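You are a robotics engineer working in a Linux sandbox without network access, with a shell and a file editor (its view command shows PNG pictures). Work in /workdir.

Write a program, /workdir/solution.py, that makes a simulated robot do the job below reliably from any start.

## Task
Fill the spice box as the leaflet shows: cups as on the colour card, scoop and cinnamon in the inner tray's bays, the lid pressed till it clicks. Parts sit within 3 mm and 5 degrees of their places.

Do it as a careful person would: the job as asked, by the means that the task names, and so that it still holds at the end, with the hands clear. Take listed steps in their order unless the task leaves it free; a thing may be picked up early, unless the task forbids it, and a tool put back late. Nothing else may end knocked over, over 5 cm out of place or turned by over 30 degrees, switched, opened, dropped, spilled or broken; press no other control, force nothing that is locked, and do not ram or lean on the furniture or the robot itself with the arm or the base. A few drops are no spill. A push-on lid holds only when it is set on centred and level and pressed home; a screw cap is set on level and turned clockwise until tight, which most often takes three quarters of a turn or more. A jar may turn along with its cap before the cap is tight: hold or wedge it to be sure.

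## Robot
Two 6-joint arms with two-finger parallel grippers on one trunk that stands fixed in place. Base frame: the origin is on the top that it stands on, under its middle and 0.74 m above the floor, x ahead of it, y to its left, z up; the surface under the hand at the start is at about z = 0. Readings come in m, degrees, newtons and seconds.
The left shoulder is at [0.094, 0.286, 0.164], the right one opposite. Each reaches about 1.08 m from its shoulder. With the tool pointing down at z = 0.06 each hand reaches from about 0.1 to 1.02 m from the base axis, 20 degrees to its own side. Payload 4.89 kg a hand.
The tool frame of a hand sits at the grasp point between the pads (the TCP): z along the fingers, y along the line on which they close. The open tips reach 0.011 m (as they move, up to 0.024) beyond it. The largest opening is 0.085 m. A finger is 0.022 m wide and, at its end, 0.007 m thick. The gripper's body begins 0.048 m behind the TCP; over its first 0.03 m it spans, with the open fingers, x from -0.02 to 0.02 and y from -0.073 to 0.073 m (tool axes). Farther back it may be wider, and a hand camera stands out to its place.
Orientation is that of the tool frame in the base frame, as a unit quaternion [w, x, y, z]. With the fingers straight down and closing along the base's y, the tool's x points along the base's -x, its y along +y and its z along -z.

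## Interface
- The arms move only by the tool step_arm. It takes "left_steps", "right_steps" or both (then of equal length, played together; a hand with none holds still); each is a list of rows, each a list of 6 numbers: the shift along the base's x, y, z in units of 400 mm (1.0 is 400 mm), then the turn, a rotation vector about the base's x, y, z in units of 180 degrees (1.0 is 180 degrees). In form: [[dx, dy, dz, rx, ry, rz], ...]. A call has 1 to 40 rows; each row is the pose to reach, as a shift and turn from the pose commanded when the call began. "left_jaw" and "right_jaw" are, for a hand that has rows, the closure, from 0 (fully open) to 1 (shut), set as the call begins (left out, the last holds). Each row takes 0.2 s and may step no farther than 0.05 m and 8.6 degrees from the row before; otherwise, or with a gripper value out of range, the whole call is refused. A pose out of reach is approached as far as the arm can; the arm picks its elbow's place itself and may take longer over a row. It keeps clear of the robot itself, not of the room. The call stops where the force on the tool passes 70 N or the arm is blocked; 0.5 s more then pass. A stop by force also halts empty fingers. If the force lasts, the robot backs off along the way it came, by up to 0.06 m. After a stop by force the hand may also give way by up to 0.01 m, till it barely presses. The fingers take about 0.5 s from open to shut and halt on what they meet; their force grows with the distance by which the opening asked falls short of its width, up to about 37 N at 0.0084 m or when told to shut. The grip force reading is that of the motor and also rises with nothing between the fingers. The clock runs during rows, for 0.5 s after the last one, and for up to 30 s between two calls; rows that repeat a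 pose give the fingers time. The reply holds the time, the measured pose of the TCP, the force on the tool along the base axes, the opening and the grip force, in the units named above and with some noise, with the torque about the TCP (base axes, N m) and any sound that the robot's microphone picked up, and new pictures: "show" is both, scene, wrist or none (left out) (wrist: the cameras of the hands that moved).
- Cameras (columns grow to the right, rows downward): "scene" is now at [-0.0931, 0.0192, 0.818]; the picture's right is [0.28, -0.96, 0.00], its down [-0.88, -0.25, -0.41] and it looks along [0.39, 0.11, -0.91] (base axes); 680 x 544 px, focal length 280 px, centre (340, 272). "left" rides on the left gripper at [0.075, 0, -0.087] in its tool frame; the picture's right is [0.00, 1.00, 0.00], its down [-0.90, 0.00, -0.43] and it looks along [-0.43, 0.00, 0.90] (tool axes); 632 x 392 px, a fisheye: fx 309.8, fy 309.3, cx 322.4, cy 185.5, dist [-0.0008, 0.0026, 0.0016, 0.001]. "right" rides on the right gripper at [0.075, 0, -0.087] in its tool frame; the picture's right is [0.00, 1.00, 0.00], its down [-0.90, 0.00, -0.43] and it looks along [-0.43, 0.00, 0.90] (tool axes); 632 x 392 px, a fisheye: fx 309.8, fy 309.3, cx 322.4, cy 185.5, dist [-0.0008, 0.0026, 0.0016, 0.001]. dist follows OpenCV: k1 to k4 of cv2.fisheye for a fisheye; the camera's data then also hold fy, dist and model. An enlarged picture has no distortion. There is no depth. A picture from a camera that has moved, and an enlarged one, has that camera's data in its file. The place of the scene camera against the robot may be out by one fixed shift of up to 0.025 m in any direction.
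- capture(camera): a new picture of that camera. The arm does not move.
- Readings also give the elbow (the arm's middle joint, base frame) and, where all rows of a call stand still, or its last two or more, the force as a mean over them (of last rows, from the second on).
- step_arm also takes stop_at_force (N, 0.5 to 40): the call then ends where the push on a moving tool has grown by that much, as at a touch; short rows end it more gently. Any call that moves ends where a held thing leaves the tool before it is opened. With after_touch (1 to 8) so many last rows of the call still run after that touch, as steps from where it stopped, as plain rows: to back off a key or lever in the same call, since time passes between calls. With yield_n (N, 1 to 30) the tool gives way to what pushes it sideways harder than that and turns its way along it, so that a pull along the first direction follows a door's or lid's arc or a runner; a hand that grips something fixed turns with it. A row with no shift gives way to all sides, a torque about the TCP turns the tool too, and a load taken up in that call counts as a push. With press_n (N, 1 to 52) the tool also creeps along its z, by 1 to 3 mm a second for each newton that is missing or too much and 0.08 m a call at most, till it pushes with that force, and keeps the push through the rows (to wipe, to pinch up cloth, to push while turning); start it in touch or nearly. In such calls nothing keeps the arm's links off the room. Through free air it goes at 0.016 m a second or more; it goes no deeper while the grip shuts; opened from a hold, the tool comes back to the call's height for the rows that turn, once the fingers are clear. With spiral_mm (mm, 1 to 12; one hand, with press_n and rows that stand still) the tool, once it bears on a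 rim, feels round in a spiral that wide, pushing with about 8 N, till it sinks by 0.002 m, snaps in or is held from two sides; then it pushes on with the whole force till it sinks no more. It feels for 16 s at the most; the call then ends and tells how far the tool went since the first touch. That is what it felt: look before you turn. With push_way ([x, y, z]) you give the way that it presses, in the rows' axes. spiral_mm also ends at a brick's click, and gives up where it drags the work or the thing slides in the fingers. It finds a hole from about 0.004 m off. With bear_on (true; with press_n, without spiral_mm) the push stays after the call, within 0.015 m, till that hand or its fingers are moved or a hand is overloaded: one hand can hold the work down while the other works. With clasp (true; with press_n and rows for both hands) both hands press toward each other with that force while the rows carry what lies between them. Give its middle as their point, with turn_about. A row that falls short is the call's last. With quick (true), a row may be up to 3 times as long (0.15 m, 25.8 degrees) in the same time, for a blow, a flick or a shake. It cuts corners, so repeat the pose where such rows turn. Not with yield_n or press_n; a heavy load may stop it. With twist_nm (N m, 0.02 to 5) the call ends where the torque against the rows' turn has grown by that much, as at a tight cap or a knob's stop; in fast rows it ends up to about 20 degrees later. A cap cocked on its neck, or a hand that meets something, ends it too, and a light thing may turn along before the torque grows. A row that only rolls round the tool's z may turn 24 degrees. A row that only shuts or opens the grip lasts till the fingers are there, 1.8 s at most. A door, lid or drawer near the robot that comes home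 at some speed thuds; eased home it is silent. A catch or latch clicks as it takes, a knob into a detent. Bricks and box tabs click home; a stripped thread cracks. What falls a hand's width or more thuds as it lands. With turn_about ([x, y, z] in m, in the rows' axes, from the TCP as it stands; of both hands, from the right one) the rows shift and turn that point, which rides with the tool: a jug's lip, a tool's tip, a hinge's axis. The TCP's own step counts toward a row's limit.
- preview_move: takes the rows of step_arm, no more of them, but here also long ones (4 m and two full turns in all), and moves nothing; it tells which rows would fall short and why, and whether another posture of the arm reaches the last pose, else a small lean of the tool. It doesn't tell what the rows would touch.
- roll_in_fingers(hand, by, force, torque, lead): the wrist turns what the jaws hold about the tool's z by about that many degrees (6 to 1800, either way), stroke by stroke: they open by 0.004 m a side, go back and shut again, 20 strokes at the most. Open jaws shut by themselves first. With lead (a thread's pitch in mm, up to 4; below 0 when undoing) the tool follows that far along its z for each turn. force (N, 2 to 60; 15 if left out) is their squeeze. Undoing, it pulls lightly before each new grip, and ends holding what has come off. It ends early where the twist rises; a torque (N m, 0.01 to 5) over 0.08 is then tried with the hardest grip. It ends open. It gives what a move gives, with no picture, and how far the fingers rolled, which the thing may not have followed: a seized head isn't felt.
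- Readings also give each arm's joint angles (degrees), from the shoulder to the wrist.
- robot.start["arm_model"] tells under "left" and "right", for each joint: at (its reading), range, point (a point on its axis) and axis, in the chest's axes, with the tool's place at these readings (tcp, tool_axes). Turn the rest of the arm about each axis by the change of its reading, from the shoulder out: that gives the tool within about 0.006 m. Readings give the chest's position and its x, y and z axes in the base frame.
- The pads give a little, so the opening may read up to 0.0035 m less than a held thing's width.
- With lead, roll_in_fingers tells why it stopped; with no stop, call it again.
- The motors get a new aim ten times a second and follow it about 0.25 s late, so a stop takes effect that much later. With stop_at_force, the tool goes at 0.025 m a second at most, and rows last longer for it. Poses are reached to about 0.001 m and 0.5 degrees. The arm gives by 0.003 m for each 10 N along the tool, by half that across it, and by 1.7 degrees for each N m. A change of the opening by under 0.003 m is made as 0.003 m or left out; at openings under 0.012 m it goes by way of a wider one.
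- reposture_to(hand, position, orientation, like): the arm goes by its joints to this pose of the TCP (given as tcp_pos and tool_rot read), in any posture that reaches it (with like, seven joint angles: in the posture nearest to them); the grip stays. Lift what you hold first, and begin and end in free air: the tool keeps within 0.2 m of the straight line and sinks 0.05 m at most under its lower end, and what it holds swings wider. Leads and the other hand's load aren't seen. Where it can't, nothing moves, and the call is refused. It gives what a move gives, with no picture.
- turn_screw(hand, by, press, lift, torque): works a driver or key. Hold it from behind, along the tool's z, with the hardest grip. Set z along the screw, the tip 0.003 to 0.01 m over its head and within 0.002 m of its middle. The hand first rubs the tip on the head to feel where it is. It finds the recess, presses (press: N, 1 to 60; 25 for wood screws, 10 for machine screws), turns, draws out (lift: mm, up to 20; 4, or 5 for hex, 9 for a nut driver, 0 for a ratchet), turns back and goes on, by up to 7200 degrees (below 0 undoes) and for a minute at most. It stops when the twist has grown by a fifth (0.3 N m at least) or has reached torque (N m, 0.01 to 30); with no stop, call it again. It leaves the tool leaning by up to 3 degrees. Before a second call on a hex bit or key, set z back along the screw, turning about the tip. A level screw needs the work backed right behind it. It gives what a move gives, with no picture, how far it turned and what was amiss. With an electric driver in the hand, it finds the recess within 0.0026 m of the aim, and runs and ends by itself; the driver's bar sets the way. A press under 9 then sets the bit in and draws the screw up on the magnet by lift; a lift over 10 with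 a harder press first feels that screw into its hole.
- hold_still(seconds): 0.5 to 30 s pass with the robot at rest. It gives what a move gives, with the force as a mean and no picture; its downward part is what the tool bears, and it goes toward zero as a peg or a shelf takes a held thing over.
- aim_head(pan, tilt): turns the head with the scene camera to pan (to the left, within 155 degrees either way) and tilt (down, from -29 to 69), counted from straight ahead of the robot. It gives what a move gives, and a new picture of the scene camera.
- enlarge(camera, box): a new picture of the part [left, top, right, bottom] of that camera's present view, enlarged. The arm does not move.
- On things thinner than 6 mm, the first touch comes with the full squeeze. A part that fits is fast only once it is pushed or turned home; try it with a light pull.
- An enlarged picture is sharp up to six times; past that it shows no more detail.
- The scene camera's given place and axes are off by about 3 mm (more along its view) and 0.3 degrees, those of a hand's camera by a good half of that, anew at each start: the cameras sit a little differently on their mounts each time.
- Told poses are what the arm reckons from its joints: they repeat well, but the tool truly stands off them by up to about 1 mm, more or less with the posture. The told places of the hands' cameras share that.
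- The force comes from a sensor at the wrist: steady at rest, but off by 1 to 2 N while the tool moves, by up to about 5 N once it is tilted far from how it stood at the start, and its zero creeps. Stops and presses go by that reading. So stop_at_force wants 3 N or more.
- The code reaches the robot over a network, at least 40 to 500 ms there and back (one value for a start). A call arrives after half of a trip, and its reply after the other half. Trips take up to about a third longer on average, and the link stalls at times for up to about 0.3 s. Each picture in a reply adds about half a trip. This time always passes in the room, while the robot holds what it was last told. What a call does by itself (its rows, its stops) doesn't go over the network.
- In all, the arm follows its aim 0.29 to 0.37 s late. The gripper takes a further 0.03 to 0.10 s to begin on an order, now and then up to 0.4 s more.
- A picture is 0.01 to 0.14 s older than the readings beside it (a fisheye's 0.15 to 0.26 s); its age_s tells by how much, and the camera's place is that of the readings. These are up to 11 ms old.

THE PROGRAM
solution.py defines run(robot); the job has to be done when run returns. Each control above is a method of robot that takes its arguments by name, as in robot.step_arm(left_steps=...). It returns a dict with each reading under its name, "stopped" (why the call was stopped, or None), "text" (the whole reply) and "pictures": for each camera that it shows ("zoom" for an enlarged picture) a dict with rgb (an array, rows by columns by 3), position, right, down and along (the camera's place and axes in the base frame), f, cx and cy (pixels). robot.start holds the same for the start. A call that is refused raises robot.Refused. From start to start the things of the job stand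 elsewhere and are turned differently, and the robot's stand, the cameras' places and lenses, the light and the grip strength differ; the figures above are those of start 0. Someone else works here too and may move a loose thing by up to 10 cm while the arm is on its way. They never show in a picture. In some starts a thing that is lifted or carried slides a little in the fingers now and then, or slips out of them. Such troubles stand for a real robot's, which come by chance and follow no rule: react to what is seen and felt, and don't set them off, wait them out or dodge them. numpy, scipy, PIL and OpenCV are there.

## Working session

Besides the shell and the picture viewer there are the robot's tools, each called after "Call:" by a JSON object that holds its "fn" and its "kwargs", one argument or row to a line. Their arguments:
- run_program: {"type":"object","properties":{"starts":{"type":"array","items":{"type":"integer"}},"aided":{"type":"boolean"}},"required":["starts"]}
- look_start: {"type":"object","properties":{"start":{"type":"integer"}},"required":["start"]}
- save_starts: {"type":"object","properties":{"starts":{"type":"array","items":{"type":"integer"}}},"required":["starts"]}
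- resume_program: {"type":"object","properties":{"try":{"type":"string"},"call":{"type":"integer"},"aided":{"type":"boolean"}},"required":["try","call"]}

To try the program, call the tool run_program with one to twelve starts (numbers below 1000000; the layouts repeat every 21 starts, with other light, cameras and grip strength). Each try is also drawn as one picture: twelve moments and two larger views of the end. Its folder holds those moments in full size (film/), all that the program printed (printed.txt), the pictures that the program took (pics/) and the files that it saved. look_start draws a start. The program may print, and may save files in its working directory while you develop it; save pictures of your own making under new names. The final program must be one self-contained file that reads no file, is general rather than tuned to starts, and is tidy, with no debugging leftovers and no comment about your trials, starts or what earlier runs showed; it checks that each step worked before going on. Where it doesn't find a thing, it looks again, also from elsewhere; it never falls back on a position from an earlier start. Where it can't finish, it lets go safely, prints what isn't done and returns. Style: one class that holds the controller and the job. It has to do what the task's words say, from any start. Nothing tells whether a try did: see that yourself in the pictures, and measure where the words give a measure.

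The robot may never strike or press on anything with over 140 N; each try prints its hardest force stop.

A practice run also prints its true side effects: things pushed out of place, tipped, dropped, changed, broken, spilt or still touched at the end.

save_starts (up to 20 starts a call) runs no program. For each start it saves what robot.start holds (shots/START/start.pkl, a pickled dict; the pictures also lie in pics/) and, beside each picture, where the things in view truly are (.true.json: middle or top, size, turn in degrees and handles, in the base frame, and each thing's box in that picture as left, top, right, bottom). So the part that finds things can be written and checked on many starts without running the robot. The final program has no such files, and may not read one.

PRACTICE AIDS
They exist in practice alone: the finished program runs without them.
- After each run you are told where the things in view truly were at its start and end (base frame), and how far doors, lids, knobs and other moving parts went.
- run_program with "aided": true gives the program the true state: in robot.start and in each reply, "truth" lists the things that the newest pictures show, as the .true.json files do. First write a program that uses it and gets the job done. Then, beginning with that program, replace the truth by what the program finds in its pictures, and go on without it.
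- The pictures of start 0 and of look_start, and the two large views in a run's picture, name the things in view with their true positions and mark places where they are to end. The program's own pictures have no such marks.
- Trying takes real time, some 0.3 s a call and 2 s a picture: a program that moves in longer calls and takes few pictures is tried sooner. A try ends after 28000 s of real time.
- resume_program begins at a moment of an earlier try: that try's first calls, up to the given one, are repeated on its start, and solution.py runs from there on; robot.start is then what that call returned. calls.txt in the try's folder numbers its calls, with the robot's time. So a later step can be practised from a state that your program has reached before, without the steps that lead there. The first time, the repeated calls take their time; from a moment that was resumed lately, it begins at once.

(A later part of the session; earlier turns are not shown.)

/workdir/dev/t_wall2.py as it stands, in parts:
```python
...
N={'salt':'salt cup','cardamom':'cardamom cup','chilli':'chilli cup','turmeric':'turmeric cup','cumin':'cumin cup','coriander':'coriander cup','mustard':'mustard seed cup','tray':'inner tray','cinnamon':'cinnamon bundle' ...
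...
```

View /workdir/runs/040_start49/film.png

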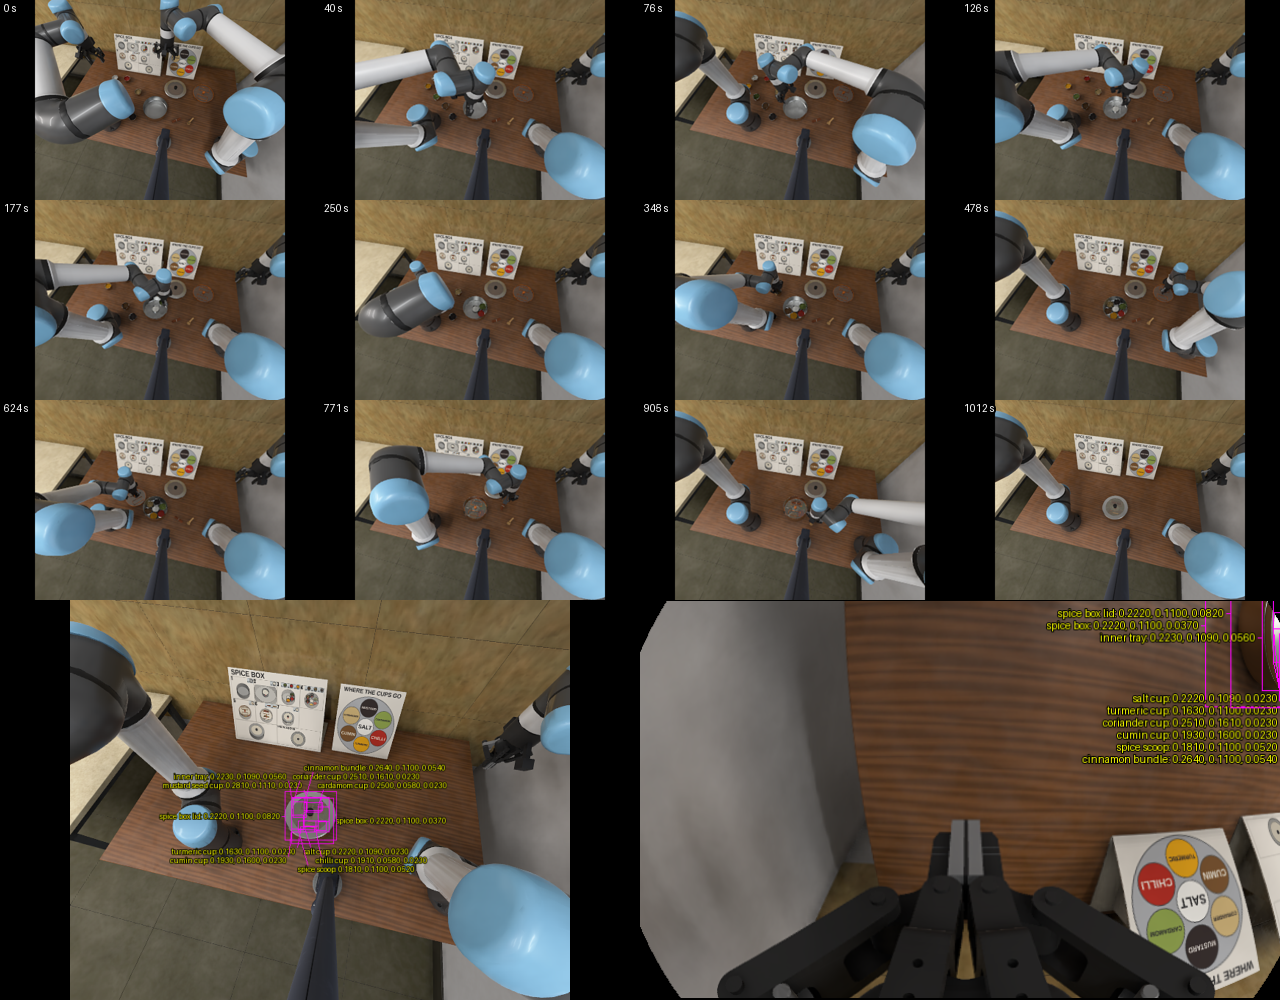

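View /workdir/start0/pics/000_scene.png

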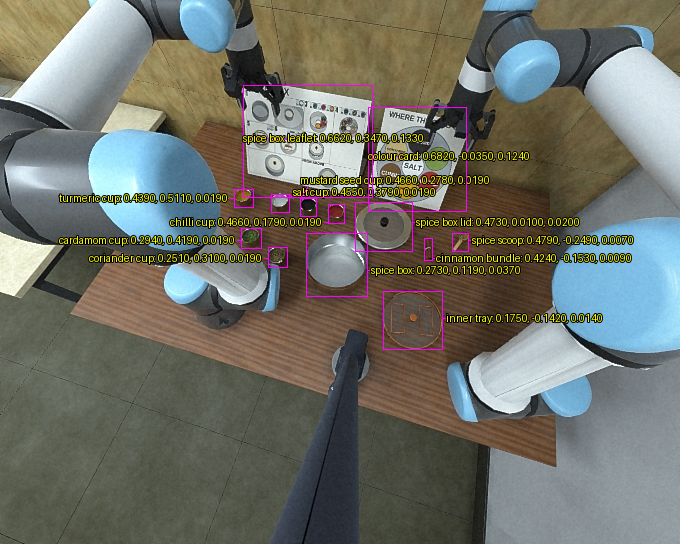

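```bash
cd /workdir; cp dev/sol.py solution.py; python -c "print([(n,n%21) for n in (20,5040,5041,5042,5043,5044,5045,5046,5047,5048,5049,5050)])"
```

```text
[(20, 20), (5040, 0), (5041, 1), (5042, 2), (5043, 3), (5044, 4), (5045, 5), (5046, 6), (5047, 7), (5048, 8), (5049, 9), (5050, 10)]
```

Call:
{"fn": "run_program", "kwargs": {
  "starts": [20,5040,5041,5042,5043,5044,5045,5046,5047,5048,5049,5050],
  "aided": false
}}

```text
start 20: the program ran to its end; ended at 511 s after 405 calls; force stops 0; side effects: none; picture: runs/041_start20/film.png
truly, at the start (base frame, m): spice box middle [0.255, 0.043, 0.037], turned -172.0 degrees; salt cup middle [0.369, 0.202, 0.019], turned 106.0 degrees; turmeric cup middle [0.473, 0.415, 0.019], turned -4.0 degrees; chilli cup middle [0.273, 0.242, 0.019], turned -32.0 degrees; cardamom cup middle [0.422, 0.119, 0.019], turned -175.0 degrees; mustard seed cup middle [0.431, 0.293, 0.019], turned 61.0 degrees; coriander cup middle [0.079, 0.116, 0.019], turned 98.0 degrees; cumin cup middle [0.063, 0.22, 0.019], turned 3.0 degrees; inner tray middle [0.175, -0.243, 0.014], turned 93.0 degrees; spice scoop middle [0.41, -0.386, 0.007], turned 50.0 degrees; cinnamon bundle middle [0.226, -0.425, 0.009], turned 158.0 degrees; spice box lid middle [0.414, -0.222, 0.02], turned -82.0 degrees; colour card middle [0.682, -0.185, 0.124], turned -90.0 degrees; spice box leaflet middle [0.656, 0.241, 0.133], turned -92.0 degrees
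truly, at the end (base frame, m): spice box middle [0.255, 0.044, 0.037], turned -172.0 degrees; salt cup middle [0.255, 0.043, 0.023], turned 106.0 degrees; turmeric cup middle [0.197, 0.044, 0.023], turned -5.0 degrees; chilli cup middle [0.226, -0.008, 0.023], turned -119.0 degrees; cardamom cup middle [0.285, -0.007, 0.023], turned -175.0 degrees; mustard seed cup middle [0.314, 0.043, 0.023], turned 61.0 degrees; coriander cup middle [0.284, 0.094, 0.023], turned 98.0 degrees; cumin cup middle [0.225, 0.094, 0.023], turned 34.0 degrees; inner tray middle [0.255, 0.043, 0.056], turned 90.0 degrees; spice scoop middle [0.214, 0.044, 0.052], turned -90.0 degrees; cinnamon bundle middle [0.297, 0.043, 0.054], turned -89.0 degrees; spice box lid middle [0.255, 0.044, 0.082], turned -82.0 degrees; colour card middle [0.682, -0.185, 0.124], turned -90.0 degrees
The spice box is filled and its lid has clicked shut.

start 5040: the program ran to its end; ended at 688 s after 462 calls; force stops 0; side effects: none; picture: runs/041_start5040/film.png
truly, at the start (base frame, m): spice box middle [0.273, 0.119, 0.037], turned -95.0 degrees; salt cup middle [0.455, 0.379, 0.019], turned 13.0 degrees; turmeric cup middle [0.439, 0.511, 0.019], turned 155.0 degrees; chilli cup middle [0.466, 0.179, 0.019], turned -10.0 degrees; cardamom cup middle [0.294, 0.419, 0.019], turned -36.0 degrees; mustard seed cup middle [0.466, 0.278, 0.019], turned 59.0 degrees; coriander cup middle [0.251, 0.31, 0.019], turned -68.0 degrees; cumin cup middle [0.111, 0.28, 0.019], turned 176.0 degrees; inner tray middle [0.175, -0.142, 0.014], turned 11.0 degrees; spice scoop middle [0.479, -0.249, 0.007], turned 157.0 degrees; cinnamon bundle middle [0.424, -0.153, 0.009], turned -165.0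 degrees; spice box lid middle [0.473, 0.01, 0.02], turned -90.0 degrees; colour card middle [0.682, -0.035, 0.124], turned -90.0 degrees; spice box leaflet middle [0.662, 0.347, 0.133], turned -89.0 degrees
truly, at the end (base frame, m): spice box middle [0.273, 0.119, 0.037], turned -95.0 degrees; salt cup middle [0.274, 0.12, 0.023], turned 12.0 degrees; turmeric cup middle [0.215, 0.12, 0.023], turned 153.0 degrees; chilli cup middle [0.244, 0.067, 0.023], turned -10.0 degrees; cardamom cup middle [0.304, 0.067, 0.023], turned -34.0 degrees; mustard seed cup middle [0.333, 0.12, 0.023], turned 74.0 degrees; coriander cup middle [0.303, 0.171, 0.023], turned -112.0 degrees; cumin cup middle [0.244, 0.17, 0.023], turned 86.0 degrees; inner tray middle [0.275, 0.12, 0.056], turned 90.0 degrees; spice scoop middle [0.232, 0.119, 0.052], turned -90.0 degrees; cinnamon bundle middle [0.317, 0.12, 0.054], turned -89.0 degrees; spice box lid middle [0.273, 0.119, 0.082], turned -90.0 degrees
The spice box is filled and its lid has clicked shut.

start 5041: the program ran to its end; ended at 753 s after 549 calls; force stops 0; side effects: none; picture: runs/041_start5041/film.png
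truly, at the start (base frame, m): spice box middle [0.146, 0.198, 0.037], turned -31.0 degrees; salt cup middle [0.359, 0.276, 0.019], turned 93.0 degrees; turmeric cup middle [0.345, 0.112, 0.019], turned 1.0 degrees; chilli cup middle [0.463, 0.123, 0.019], turned -93.0 degrees; cardamom cup middle [0.187, 0.574, 0.019], turned -144.0 degrees; mustard seed cup middle [0.243, 0.386, 0.019], turned -146.0 degrees; coriander cup middle [0.417, 0.412, 0.019], turned 98.0 degrees; cumin cup middle [0.402, 0.545, 0.019], turned 5.0 degrees; inner tray middle [0.216, -0.086, 0.014], turned 53.0 degrees; spice scoop middle [0.447, -0.227, 0.007], turned -93.0 degrees; cinnamon bundle middle [0.24, -0.274, 0.009], turned -57.0 degrees; spice box lid middle [0.458, -0.038, 0.02], turned -90.0 degrees; colour card middle [0.677, -0.161, 0.124], turned -90.0 degrees; spice box leaflet middle [0.639, 0.289, 0.133], turned -88.0 degrees
truly, at the end (base frame, m): spice box middle [0.147, 0.198, 0.037], turned -31.0 degrees; salt cup middle [0.147, 0.198, 0.023], turned 63.0 degrees; turmeric cup middle [0.087, 0.198, 0.023], turned -28.0 degrees; chilli cup middle [0.118, 0.146, 0.023], turned -123.0 degrees; cardamom cup middle [0.176, 0.145, 0.023], turned 170.0 degrees; mustard seed cup middle [0.205, 0.198, 0.023], turned -145.0 degrees; coriander cup middle [0.176, 0.249, 0.023], turned 100.0 degrees; cumin cup middle [0.117, 0.249, 0.023], turned 20.0 degrees; inner tray middle [0.147, 0.197, 0.056], turned 90.0 degrees; spice scoop middle [0.105, 0.198, 0.052], turned -90.0 degrees; cinnamon bundle middle [0.189, 0.198, 0.054], turned -90.0 degrees; spice box lid middle [0.147, 0.198, 0.082], turned -89.0 degrees; colour card middle [0.677, -0.161, 0.124], turned -90.0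 degrees
The spice box is filled and its lid has clicked shut.

start 5042: the program ran to its end; ended at 653 s after 443 calls; force stops 0; side effects: none; picture: runs/041_start5042/film.png
truly, at the start (base frame, m): spice box middle [0.206, 0.13, 0.037], turned 168.0 degrees; salt cup middle [0.39, 0.125, 0.019], turned -56.0 degrees; turmeric cup middle [0.292, 0.567, 0.019], turned -151.0 degrees; chilli cup middle [0.439, 0.248, 0.019], turned 149.0 degrees; cardamom cup middle [0.388, 0.457, 0.019], turned 83.0 degrees; mustard seed cup middle [0.31, 0.362, 0.019], turned 167.0 degrees; coriander cup middle [0.21, 0.349, 0.019], turned -106.0 degrees; cumin cup middle [0.216, 0.464, 0.019], turned 110.0 degrees; inner tray middle [0.176, -0.117, 0.014], turned 85.0 degrees; spice scoop middle [0.238, -0.351, 0.007], turned -44.0 degrees; cinnamon bundle middle [0.398, -0.24, 0.009], turned -16.0 degrees; spice box lid middle [0.456, -0.043, 0.02], turned -92.0 degrees; colour card middle [0.682, -0.085, 0.124], turned -90.0 degrees; spice box leaflet middle [0.64, 0.294, 0.133], turned -87.0 degrees
truly, at the end (base frame, m): spice box middle [0.206, 0.13, 0.037], turned 168.0 degrees; salt cup middle [0.206, 0.128, 0.023], turned -71.0 degrees; turmeric cup middle [0.148, 0.129, 0.023], turned -151.0 degrees; chilli cup middle [0.176, 0.078, 0.023], turned 149.0 degrees; cardamom cup middle [0.235, 0.078, 0.023], turned 82.0 degrees; mustard seed cup middle [0.266, 0.13, 0.023], turned -178.0 degrees; coriander cup middle [0.235, 0.18, 0.023], turned -166.0 degrees; cumin cup middle [0.176, 0.18, 0.023], turned 96.0 degrees; inner tray middle [0.207, 0.129, 0.056], turned 90.0 degrees; spice scoop middle [0.165, 0.13, 0.052], turned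 -90.0 degrees; cinnamon bundle middle [0.25, 0.129, 0.054], turned -90.0 degrees; spice box lid middle [0.206, 0.13, 0.082], turned -92.0 degrees
The spice box is filled and its lid has clicked shut.

start 5043: the program ran to its end; ended at 663 s after 478 calls; force stops 0; side effects: none; picture: runs/041_start5043/film.png
truly, at the start (base frame, m): spice box middle [0.286, 0.109, 0.037], turned -88.0 degrees; salt cup middle [0.372, 0.453, 0.019], turned 177.0 degrees; turmeric cup middle [0.218, 0.413, 0.019], turned 118.0 degrees; chilli cup middle [0.478, 0.461, 0.019], turned 154.0 degrees; cardamom cup middle [0.475, 0.188, 0.019], turned 65.0 degrees; mustard seed cup middle [0.442, 0.327, 0.019], turned -73.0 degrees; coriander cup middle [0.242, 0.309, 0.019], turned 54.0 degrees; cumin cup middle [0.126, 0.27, 0.019], turned -46.0 degrees; inner tray middle [0.167, -0.106, 0.014], turned -85.0 degrees; spice scoop middle [0.093, -0.267, 0.007], turned 4.0 degrees; cinnamon bundle middle [0.374, -0.291, 0.009], turned -83.0 degrees; spice box lid middle [0.455, -0.119, 0.02], turned -91.0 degrees; colour card middle [0.682, -0.085, 0.124], turned -90.0 degrees; spice box leaflet middle [0.649, 0.342, 0.133], turned -92.0 degrees
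truly, at the end (base frame, m): spice box middle [0.287, 0.109, 0.037], turned -88.0 degrees; salt cup middle [0.288, 0.108, 0.023], turned 177.0 degrees; turmeric cup middle [0.229, 0.109, 0.023], turned 118.0 degrees; chilli cup middle [0.257, 0.059, 0.023], turned -161.0 degrees; cardamom cup middle [0.316, 0.058, 0.023], turned 34.0 degrees; mustard seed cup middle [0.347, 0.109, 0.023], turned -73.0 degrees; coriander cup middle [0.317, 0.16, 0.023], turned -22.0 degrees; cumin cup middle [0.258, 0.16, 0.023], turned -31.0 degrees; inner tray middle [0.287, 0.109, 0.056], turned -90.0 degrees; spice scoop middle [0.247, 0.109, 0.052], turned -90.0 degrees; cinnamon bundle middle [0.33, 0.109, 0.054], turned -90.0 degrees; spice box lid middle [0.287, 0.109, 0.082], turned -91.0 degrees
The spice box is filled and its lid has clicked shut.

start 5044: the program ran to its end; ended at 704 s after 458 calls; force stops 0; side effects: none; picture: runs/041_start5044/film.png
truly, at the start (base frame, m): spice box middle [0.298, 0.1, 0.037], turned -90.0 degrees; salt cup middle [0.294, 0.276, 0.019], turned 70.0 degrees; turmeric cup middle [0.257, 0.591, 0.019], turned -16.0 degrees; chilli cup middle [0.421, 0.422, 0.019], turned -140.0 degrees; cardamom cup middle [0.445, 0.283, 0.019], turned -105.0 degrees; mustard seed cup middle [0.31, 0.434, 0.019], turned -102.0 degrees; coriander cup middle [0.196, 0.332, 0.019], turned 116.0 degrees; cumin cup middle [0.143, 0.199, 0.019], turned 125.0 degrees; inner tray middle [0.206, -0.146, 0.014], turned 175.0 degrees; spice scoop middle [0.251, -0.312, 0.007], turned 100.0 degrees; cinnamon bundle middle [0.515, -0.26, 0.009], turned -24.0 degrees; spice box lid middle [0.447, -0.089, 0.02], turned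 -94.0 degrees; spice box leaflet middle [0.644, 0.3, 0.133], turned -85.0 degrees; colour card middle [0.682, -0.085, 0.124], turned -90.0 degrees
truly, at the end (base frame, m): spice box middle [0.298, 0.1, 0.037], turned -90.0 degrees; salt cup middle [0.299, 0.099, 0.023], turned 70.0 degrees; turmeric cup middle [0.24, 0.099, 0.023], turned -16.0 degrees; chilli cup middle [0.269, 0.048, 0.023], turned -154.0 degrees; cardamom cup middle [0.328, 0.048, 0.023], turned -121.0 degrees; mustard seed cup middle [0.358, 0.099, 0.023], turned -102.0 degrees; coriander cup middle [0.328, 0.151, 0.023], turned 71.0 degrees; cumin cup middle [0.269, 0.15, 0.023], turned 125.0 degrees; inner tray middle [0.299, 0.1, 0.056], turned -90.0 degrees; spice scoop middle [0.256, 0.1, 0.052], turned -90.0 degrees; cinnamon bundle middle [0.341, 0.099, 0.054], turned -90.0 degrees; spice box lid middle [0.298, 0.1, 0.082], turned -95.0 degrees
The spice box is filled and its lid has clicked shut.

start 5045: the program ran to its end; ended at 620 s after 392 calls; force stops 0; side effects: none; picture: runs/041_start5045/film.png
truly, at the start (base frame, m): spice box middle [0.298, 0.05, 0.037], turned -90.0 degrees; salt cup middle [0.078, 0.087, 0.019], turned -34.0 degrees; turmeric cup middle [0.252, 0.278, 0.019], turned 89.0 degrees; chilli cup middle [0.435, 0.359, 0.019], turned 65.0 degrees; cardamom cup middle [0.09, 0.213, 0.019], turned 92.0 degrees; mustard seed cup middle [0.344, 0.46, 0.019], turned 124.0 degrees; coriander cup middle [0.37, 0.24, 0.019], turned 155.0 degrees; cumin cup middle [0.444, 0.058, 0.019], turned -3.0 degrees; inner tray middle [0.275, -0.192, 0.014], turned -89.0 degrees; spice scoop middle [0.246, -0.389, 0.007], turned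 -149.0 degrees; cinnamon bundle middle [0.129, -0.055, 0.009], turned 149.0 degrees; spice box lid middle [0.473, -0.09, 0.02], turned -90.0 degrees; spice box leaflet middle [0.611, 0.341, 0.133], turned -84.0 degrees; colour card middle [0.678, -0.037, 0.124], turned -90.0 degrees
truly, at the end (base frame, m): spice box middle [0.298, 0.05, 0.037], turned -90.0 degrees; salt cup middle [0.299, 0.049, 0.023], turned 41.0 degrees; turmeric cup middle [0.239, 0.05, 0.023], turned 120.0 degrees; chilli cup middle [0.268, -0.002, 0.023], turned 64.0 degrees; cardamom cup middle [0.328, -0.001, 0.023], turned 92.0 degrees; mustard seed cup middle [0.357, 0.05, 0.023], turned 123.0 degrees; coriander cup middle [0.329, 0.101, 0.023], turned 139.0 degrees; cumin cup middle [0.268, 0.102, 0.023], turned -33.0 degrees; inner tray middle [0.298, 0.05, 0.056], turned -90.0 degrees; spice scoop middle [0.257, 0.051, 0.052], turned -90.0 degrees; cinnamon bundle middle [0.341, 0.05, 0.054], turned -91.0 degrees; spice box lid middle [0.298, 0.05, 0.082], turned -90.0 degrees
The spice box is filled and its lid has clicked shut.

start 5046: the program ran to its end; ended at 523 s after 411 calls; force stops 0; side effects: none; picture: runs/041_start5046/film.png
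truly, at the start (base frame, m): spice box middle [0.273, -0.001, 0.037], turned -93.0 degrees; salt cup middle [0.453, 0.292, 0.019], turned 112.0 degrees; turmeric cup middle [0.361, 0.268, 0.019], turned -160.0 degrees; chilli cup middle [0.244, 0.205, 0.019], turned -100.0 degrees; cardamom cup middle [0.484, 0.372, 0.019], turned -1.0 degrees; mustard seed cup middle [0.399, 0.411, 0.019], turned 0.0 degrees; coriander cup middle [0.265, 0.305, 0.019], turned -87.0 degrees; cumin cup middle [0.451, 0.143, 0.019], turned 43.0 degrees; inner tray middle [0.206, -0.224, 0.014], turned 89.0 degrees; spice scoop middle [0.235, -0.348, 0.007], turned 3.0 degrees; cinnamon bundle middle [0.481, -0.385, 0.009], turned 13.0 degrees; spice box lid middle [0.473, -0.14, 0.02], turned -90.0 degrees; colour card middle [0.682, -0.185, 0.124], turned -90.0 degrees; spice box leaflet middle [0.655, 0.204, 0.133], turned -88.0 degrees
truly, at the end (base frame, m): spice box middle [0.273, -0.001, 0.037], turned -93.0 degrees; salt cup middle [0.275, -0.002, 0.023], turned 82.0 degrees; turmeric cup middle [0.213, -0.001, 0.023], turned -146.0 degrees; chilli cup middle [0.245, -0.052, 0.023], turned -145.0 degrees; cardamom cup middle [0.303, -0.053, 0.023], turned -16.0 degrees; mustard seed cup middle [0.332, -0.001, 0.023], turned 0.0 degrees; coriander cup middle [0.303, 0.05, 0.023], turned -131.0 degrees; cumin cup middle [0.244, 0.051, 0.023], turned 28.0 degrees; inner tray middle [0.274, -0.001, 0.056], turned 90.0 degrees; spice scoop middle [0.231, -0.001, 0.052], turned -90.0 degrees; cinnamon bundle middle [0.316, -0.001, 0.054], turned 90.0 degrees; spice box lid middle [0.273, -0.001, 0.082], turned -90.0 degrees; colour card middle [0.682, -0.185, 0.124], turned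 -90.0 degrees
The spice box is filled and its lid has clicked shut.

start 5047: the program ran to its end; ended at 812 s after 474 calls; force stops 0; side effects: none; picture: runs/041_start5047/film.png
truly, at the start (base frame, m): spice box middle [0.222, 0.11, 0.037], turned 174.0 degrees; salt cup middle [0.44, 0.535, 0.019], turned -162.0 degrees; turmeric cup middle [0.344, 0.559, 0.019], turned 97.0 degrees; chilli cup middle [0.454, 0.426, 0.019], turned -149.0 degrees; cardamom cup middle [0.261, 0.449, 0.019], turned 42.0 degrees; mustard seed cup middle [0.125, 0.263, 0.019], turned 8.0 degrees; coriander cup middle [0.343, 0.287, 0.019], turned -58.0 degrees; cumin cup middle [0.199, 0.348, 0.019], turned -81.0 degrees; inner tray middle [0.459, -0.257, 0.014], turned -101.0 degrees; spice scoop middle [0.191, -0.171, 0.007], turned -35.0 degrees; cinnamon bundle middle [0.175, -0.064, 0.009], turned 122.0 degrees; spice box lid middle [0.453, -0.016, 0.02], turned -99.0 degrees; colour card middle [0.682, -0.035, 0.124], turned -90.0 degrees; spice box leaflet middle [0.662, 0.356, 0.133], turned -90.0 degrees
truly, at the end (base frame, m): spice box middle [0.222, 0.11, 0.037], turned 174.0 degrees; salt cup middle [0.222, 0.11, 0.023], turned -163.0 degrees; turmeric cup middle [0.163, 0.11, 0.023], turned 97.0 degrees; chilli cup middle [0.193, 0.059, 0.023], turned -165.0 degrees; cardamom cup middle [0.252, 0.059, 0.023], turned 72.0 degrees; mustard seed cup middle [0.282, 0.109, 0.023], turned 68.0 degrees; coriander cup middle [0.252, 0.161, 0.023], turned -56.0 degrees; cumin cup middle [0.193, 0.161, 0.023], turned -99.0 degrees; inner tray middle [0.223, 0.111, 0.056], turned -90.0 degrees; spice scoop middle [0.181, 0.111, 0.052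], turned -89.0 degrees; cinnamon bundle middle [0.265, 0.11, 0.054], turned 90.0 degrees; spice box lid middle [0.222, 0.11, 0.082], turned -99.0 degrees
The spice box is filled and its lid has clicked shut.

start 5048: the program ran to its end; ended at 683 s after 413 calls; force stops 0; side effects: none; picture: runs/041_start5048/film.png
truly, at the start (base frame, m): spice box middle [0.204, 0.045, 0.037], turned 84.0 degrees; salt cup middle [0.276, 0.202, 0.019], turned 176.0 degrees; turmeric cup middle [0.416, 0.473, 0.019], turned 67.0 degrees; chilli cup middle [0.332, 0.348, 0.019], turned -125.0 degrees; cardamom cup middle [0.197, 0.374, 0.019], turned 39.0 degrees; mustard seed cup middle [0.45, 0.143, 0.019], turned 154.0 degrees; coriander cup middle [0.111, 0.215, 0.019], turned 50.0 degrees; cumin cup middle [0.456, 0.302, 0.019], turned 17.0 degrees; inner tray middle [0.201, -0.209, 0.014], turned -13.0 degrees; spice scoop middle [0.184, -0.391, 0.007], turned 49.0 degrees; cinnamon bundle middle [0.471, -0.331, 0.009], turned 61.0 degrees; spice box lid middle [0.446, -0.113, 0.02], turned -91.0 degrees; colour card middle [0.682, -0.085, 0.124], turned -90.0 degrees; spice box leaflet middle [0.641, 0.291, 0.133], turned -86.0 degrees
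truly, at the end (base frame, m): spice box middle [0.204, 0.045, 0.037], turned 84.0 degrees; salt cup middle [0.204, 0.045, 0.023], turned 176.0 degrees; turmeric cup middle [0.145, 0.045, 0.023], turned 22.0 degrees; chilli cup middle [0.174, -0.006, 0.023], turned -170.0 degrees; cardamom cup middle [0.233, -0.005, 0.023], turned -37.0 degrees; mustard seed cup middle [0.264, 0.046, 0.023], turned -176.0 degrees; coriander cup middle [0.233, 0.097, 0.023], turned 20.0 degrees; cumin cup middle [0.174, 0.097, 0.023], turned 2.0 degrees; inner tray middle [0.204, 0.046, 0.056], turned -90.0 degrees; spice scoop middle [0.162, 0.046, 0.052], turned -90.0 degrees; cinnamon bundle middle [0.247, 0.046, 0.054], turned 90.0 degrees; spice box lid middle [0.204, 0.045, 0.082], turned -91.0 degrees
The spice box is filled and its lid has clicked shut.

start 5049: the program ran to its end; ended at 607 s after 438 calls; force stops 0; side effects: none; picture: runs/041_start5049/film.png
truly, at the start (base frame, m): spice box middle [0.226, 0.012, 0.037], turned -102.0 degrees; salt cup middle [0.407, 0.093, 0.019], turned 133.0 degrees; turmeric cup middle [0.173, 0.363, 0.019], turned 62.0 degrees; chilli cup middle [0.097, 0.238, 0.019], turned -8.0 degrees; cardamom cup middle [0.312, 0.187, 0.019], turned 176.0 degrees; mustard seed cup middle [0.28, 0.446, 0.019], turned 65.0 degrees; coriander cup middle [0.382, 0.497, 0.019], turned -134.0 degrees; cumin cup middle [0.223, 0.217, 0.019], turned -69.0 degrees; inner tray middle [0.072, -0.239, 0.014], turned -149.0 degrees; spice scoop middle [0.278, -0.46, 0.007], turned 96.0 degrees; cinnamon bundle middle [0.399, -0.391, 0.009], turned 29.0 degrees; spice box lid middle [0.423, -0.14, 0.02], turned -90.0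 degrees; spice box leaflet middle [0.606, 0.244, 0.133], turned -89.0 degrees; colour card middle [0.632, -0.185, 0.124], turned -90.0 degrees
truly, at the end (base frame, m): spice box middle [0.226, 0.012, 0.037], turned -102.0 degrees; salt cup middle [0.226, 0.012, 0.023], turned 134.0 degrees; turmeric cup middle [0.167, 0.014, 0.023], turned 2.0 degrees; chilli cup middle [0.197, -0.039, 0.023], turned -37.0 degrees; cardamom cup middle [0.255, -0.038, 0.023], turned 176.0 degrees; mustard seed cup middle [0.287, 0.012, 0.023], turned 66.0 degrees; coriander cup middle [0.256, 0.064, 0.023], turned -134.0 degrees; cumin cup middle [0.196, 0.064, 0.023], turned -69.0 degrees; inner tray middle [0.227, 0.013, 0.056], turned -90.0 degrees; spice scoop middle [0.184, 0.013, 0.052], turned -90.0 degrees; cinnamon bundle middle [0.269, 0.013, 0.054], turned 90.0 degrees; spice box lid middle [0.226, 0.012, 0.082], turned -90.0 degrees; colour card middle [0.632, -0.185, 0.124], turned -90.0 degrees
The spice box is filled and its lid has clicked shut.

start 5050: the program ran to its end; ended at 649 s after 421 calls; force stops 0; side effects: none; picture: runs/041_start5050/film.png
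truly, at the start (base frame, m): spice box middle [0.19, 0.021, 0.037], turned 76.0 degrees; salt cup middle [0.311, 0.38, 0.019], turned 27.0 degrees; turmeric cup middle [0.481, 0.429, 0.019], turned 76.0 degrees; chilli cup middle [0.415, 0.154, 0.019], turned -83.0 degrees; cardamom cup middle [0.198, 0.242, 0.019], turned -176.0 degrees; mustard seed cup middle [0.382, 0.063, 0.019], turned -154.0 degrees; coriander cup middle [0.323, 0.265, 0.019], turned -153.0 degrees; cumin cup middle [0.085, 0.211, 0.019], turned -140.0 degrees; inner tray middle [0.219, -0.213, 0.014], turned 92.0 degrees; spice scoop middle [0.509, -0.323, 0.007], turned -109.0 degrees; cinnamon bundle middle [0.288, -0.507, 0.009], turned 148.0 degrees; spice box lid middle [0.457, -0.145, 0.02], turned -92.0 degrees; spice box leaflet middle [0.653, 0.227, 0.133], turned -92.0 degrees; colour card middle [0.682, -0.185, 0.124], turned -90.0 degrees
truly, at the end (base frame, m): spice box middle [0.19, 0.021, 0.037], turned 76.0 degrees; salt cup middle [0.19, 0.021, 0.023], turned -2.0 degrees; turmeric cup middle [0.13, 0.02, 0.023], turned 1.0 degrees; chilli cup middle [0.16, -0.031, 0.023], turned -83.0 degrees; cardamom cup middle [0.219, -0.03, 0.023], turned -175.0 degrees; mustard seed cup middle [0.249, 0.022, 0.023], turned -137.0 degrees; coriander cup middle [0.22, 0.072, 0.023], turned -152.0 degrees; cumin cup middle [0.161, 0.072, 0.023], turned -124.0 degrees; inner tray middle [0.192, 0.021, 0.056], turned 90.0 degrees; spice scoop middle [0.148, 0.02, 0.052], turned -90.0 degrees; cinnamon bundle middle [0.233, 0.021, 0.054], turned -90.0 degrees; spice box lid middle [0.19, 0.021, 0.082], turned -91.0 degrees; colour card middle [0.682, -0.185, 0.124], turned -90.0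 degrees
The spice box is filled and its lid has clicked shut.
```

```bash
cd /workdir; cat > dev/score.py <<'E'
# lines: start, then x y (mm) of box salt turmeric chilli cardamom mustard coriander cumin tray scoop cinnamon lid
import sys,numpy as np
B=[None,180,-120,-60,0,60,120]; N='salt turm chil card must cori cumi tray scoo cinn lid'.split()
G=np.array([[0,0] if b is None else [59*np.cos(np.radians(b)),59*np.sin(np.radians(b))] for b in B]+[[0,0],[-42.2,0],[42.2,0],[0,0]])
for l in sys.stdin:
    s,*v=l.split(); p=np.array(v,float).reshape(12,2); e=np.hypot(*(p[1:]-p[0]-G).T)
    print(s,'worst %.1f %s'%(e.max(),N[e.argmax()]),e.round(1))
E
python dev/score.py <<'E'
20 255 44 255 43 197 44 226 -8 285 -7 314 43 284 94 225 94 255 43 214 44 297 43 255 44
5040 273 119 274 120 215 120 244 67 304 67 333 120 303 171 244 170 275 120 232 119 317 120 273 119
5041 147 198 147 198 87 198 118 146 176 145 205 198 176 249 117 249 147 197 105 198 189 198 147 198
5042 206 130 206 128 148 129 176 78 235 78 266 130 235 180 176 180 207 129 165 130 250 129 206 130
5043 287 109 288 108 229 109 257 59 316 58 347 109 317 160 258 160 287 109 247 109 330 109 287 109
5044 298 100 299 99 240 99 269 48 328 48 358 99 328 151 269 150 299 100 256 100 341 99 298 100
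5045 298 50 299 49 239 50 268 -2 328 -1 357 50 329 101 268 102 298 50 257 51 341 50 298 50
5046 273 -1 275 -2 213 -1 245 -52 303 -53 332 -1 303 50 244 51 274 -1 231 -1 316 -1 273 -1
5047 222 110 222 110 163 110 193 59 252 59 282 109 252 161 193 161 223 111 181 111 265 110 222 110
5048 204 45 204 45 145 45 174 -6 233 -5 264 46 233 97 174 97 204 46 162 46 247 46 204 45
5049 226 12 226 12 167 14 197 -39 255 -38 287 12 256 64 196 64 227 13 184 13 269 13 226 12
5050 190 21 190 21 130 20 160 -31 219 -30 249 22 220 72 161 72 192 21 148 20 233 21 190 21
E
```

```text
20 worst 1.2 cumi [1.  1.  1.  0.5 1.  1.2 1.2 1.  1.2 1.  0. ]
5040 worst 2.2 tray [1.4 1.4 1.  1.8 1.4 1.  0.5 2.2 1.2 2.1 0. ]
5041 worst 2.0 card [0.  1.  1.  2.  1.  0.5 0.5 1.  0.2 0.2 0. ]
5042 worst 2.1 cinn [2.  1.4 1.  1.  1.  1.2 1.2 1.4 1.2 2.1 0. ]
5043 worst 2.2 scoo [1.4 1.  1.2 0.5 1.  0.5 0.5 0.  2.2 0.8 0. ]
5044 worst 1.4 turm [1.4 1.4 1.  1.  1.4 0.5 1.2 1.  0.2 1.3 0. ]
5045 worst 1.6 scoo [1.4 0.  1.  0.5 0.  1.5 1.  0.  1.6 0.8 0. ]
5046 worst 2.2 salt [2.2 1.  1.5 1.  0.  0.5 1.  1.  0.2 0.8 0. ]
5047 worst 1.6 scoo [0.  0.  0.5 0.5 1.4 0.5 0.5 1.4 1.6 0.8 0. ]
5048 worst 1.4 must [0.  0.  0.5 1.2 1.4 1.  1.  1.  1.  1.3 0. ]
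5049 worst 2.0 must [0.  2.  0.5 1.2 2.  1.  1.  1.4 1.  1.3 0. ]
5050 worst 2.0 tray [0.  1.4 1.  0.5 1.  0.5 0.5 2.  1.  0.8 0. ]
```

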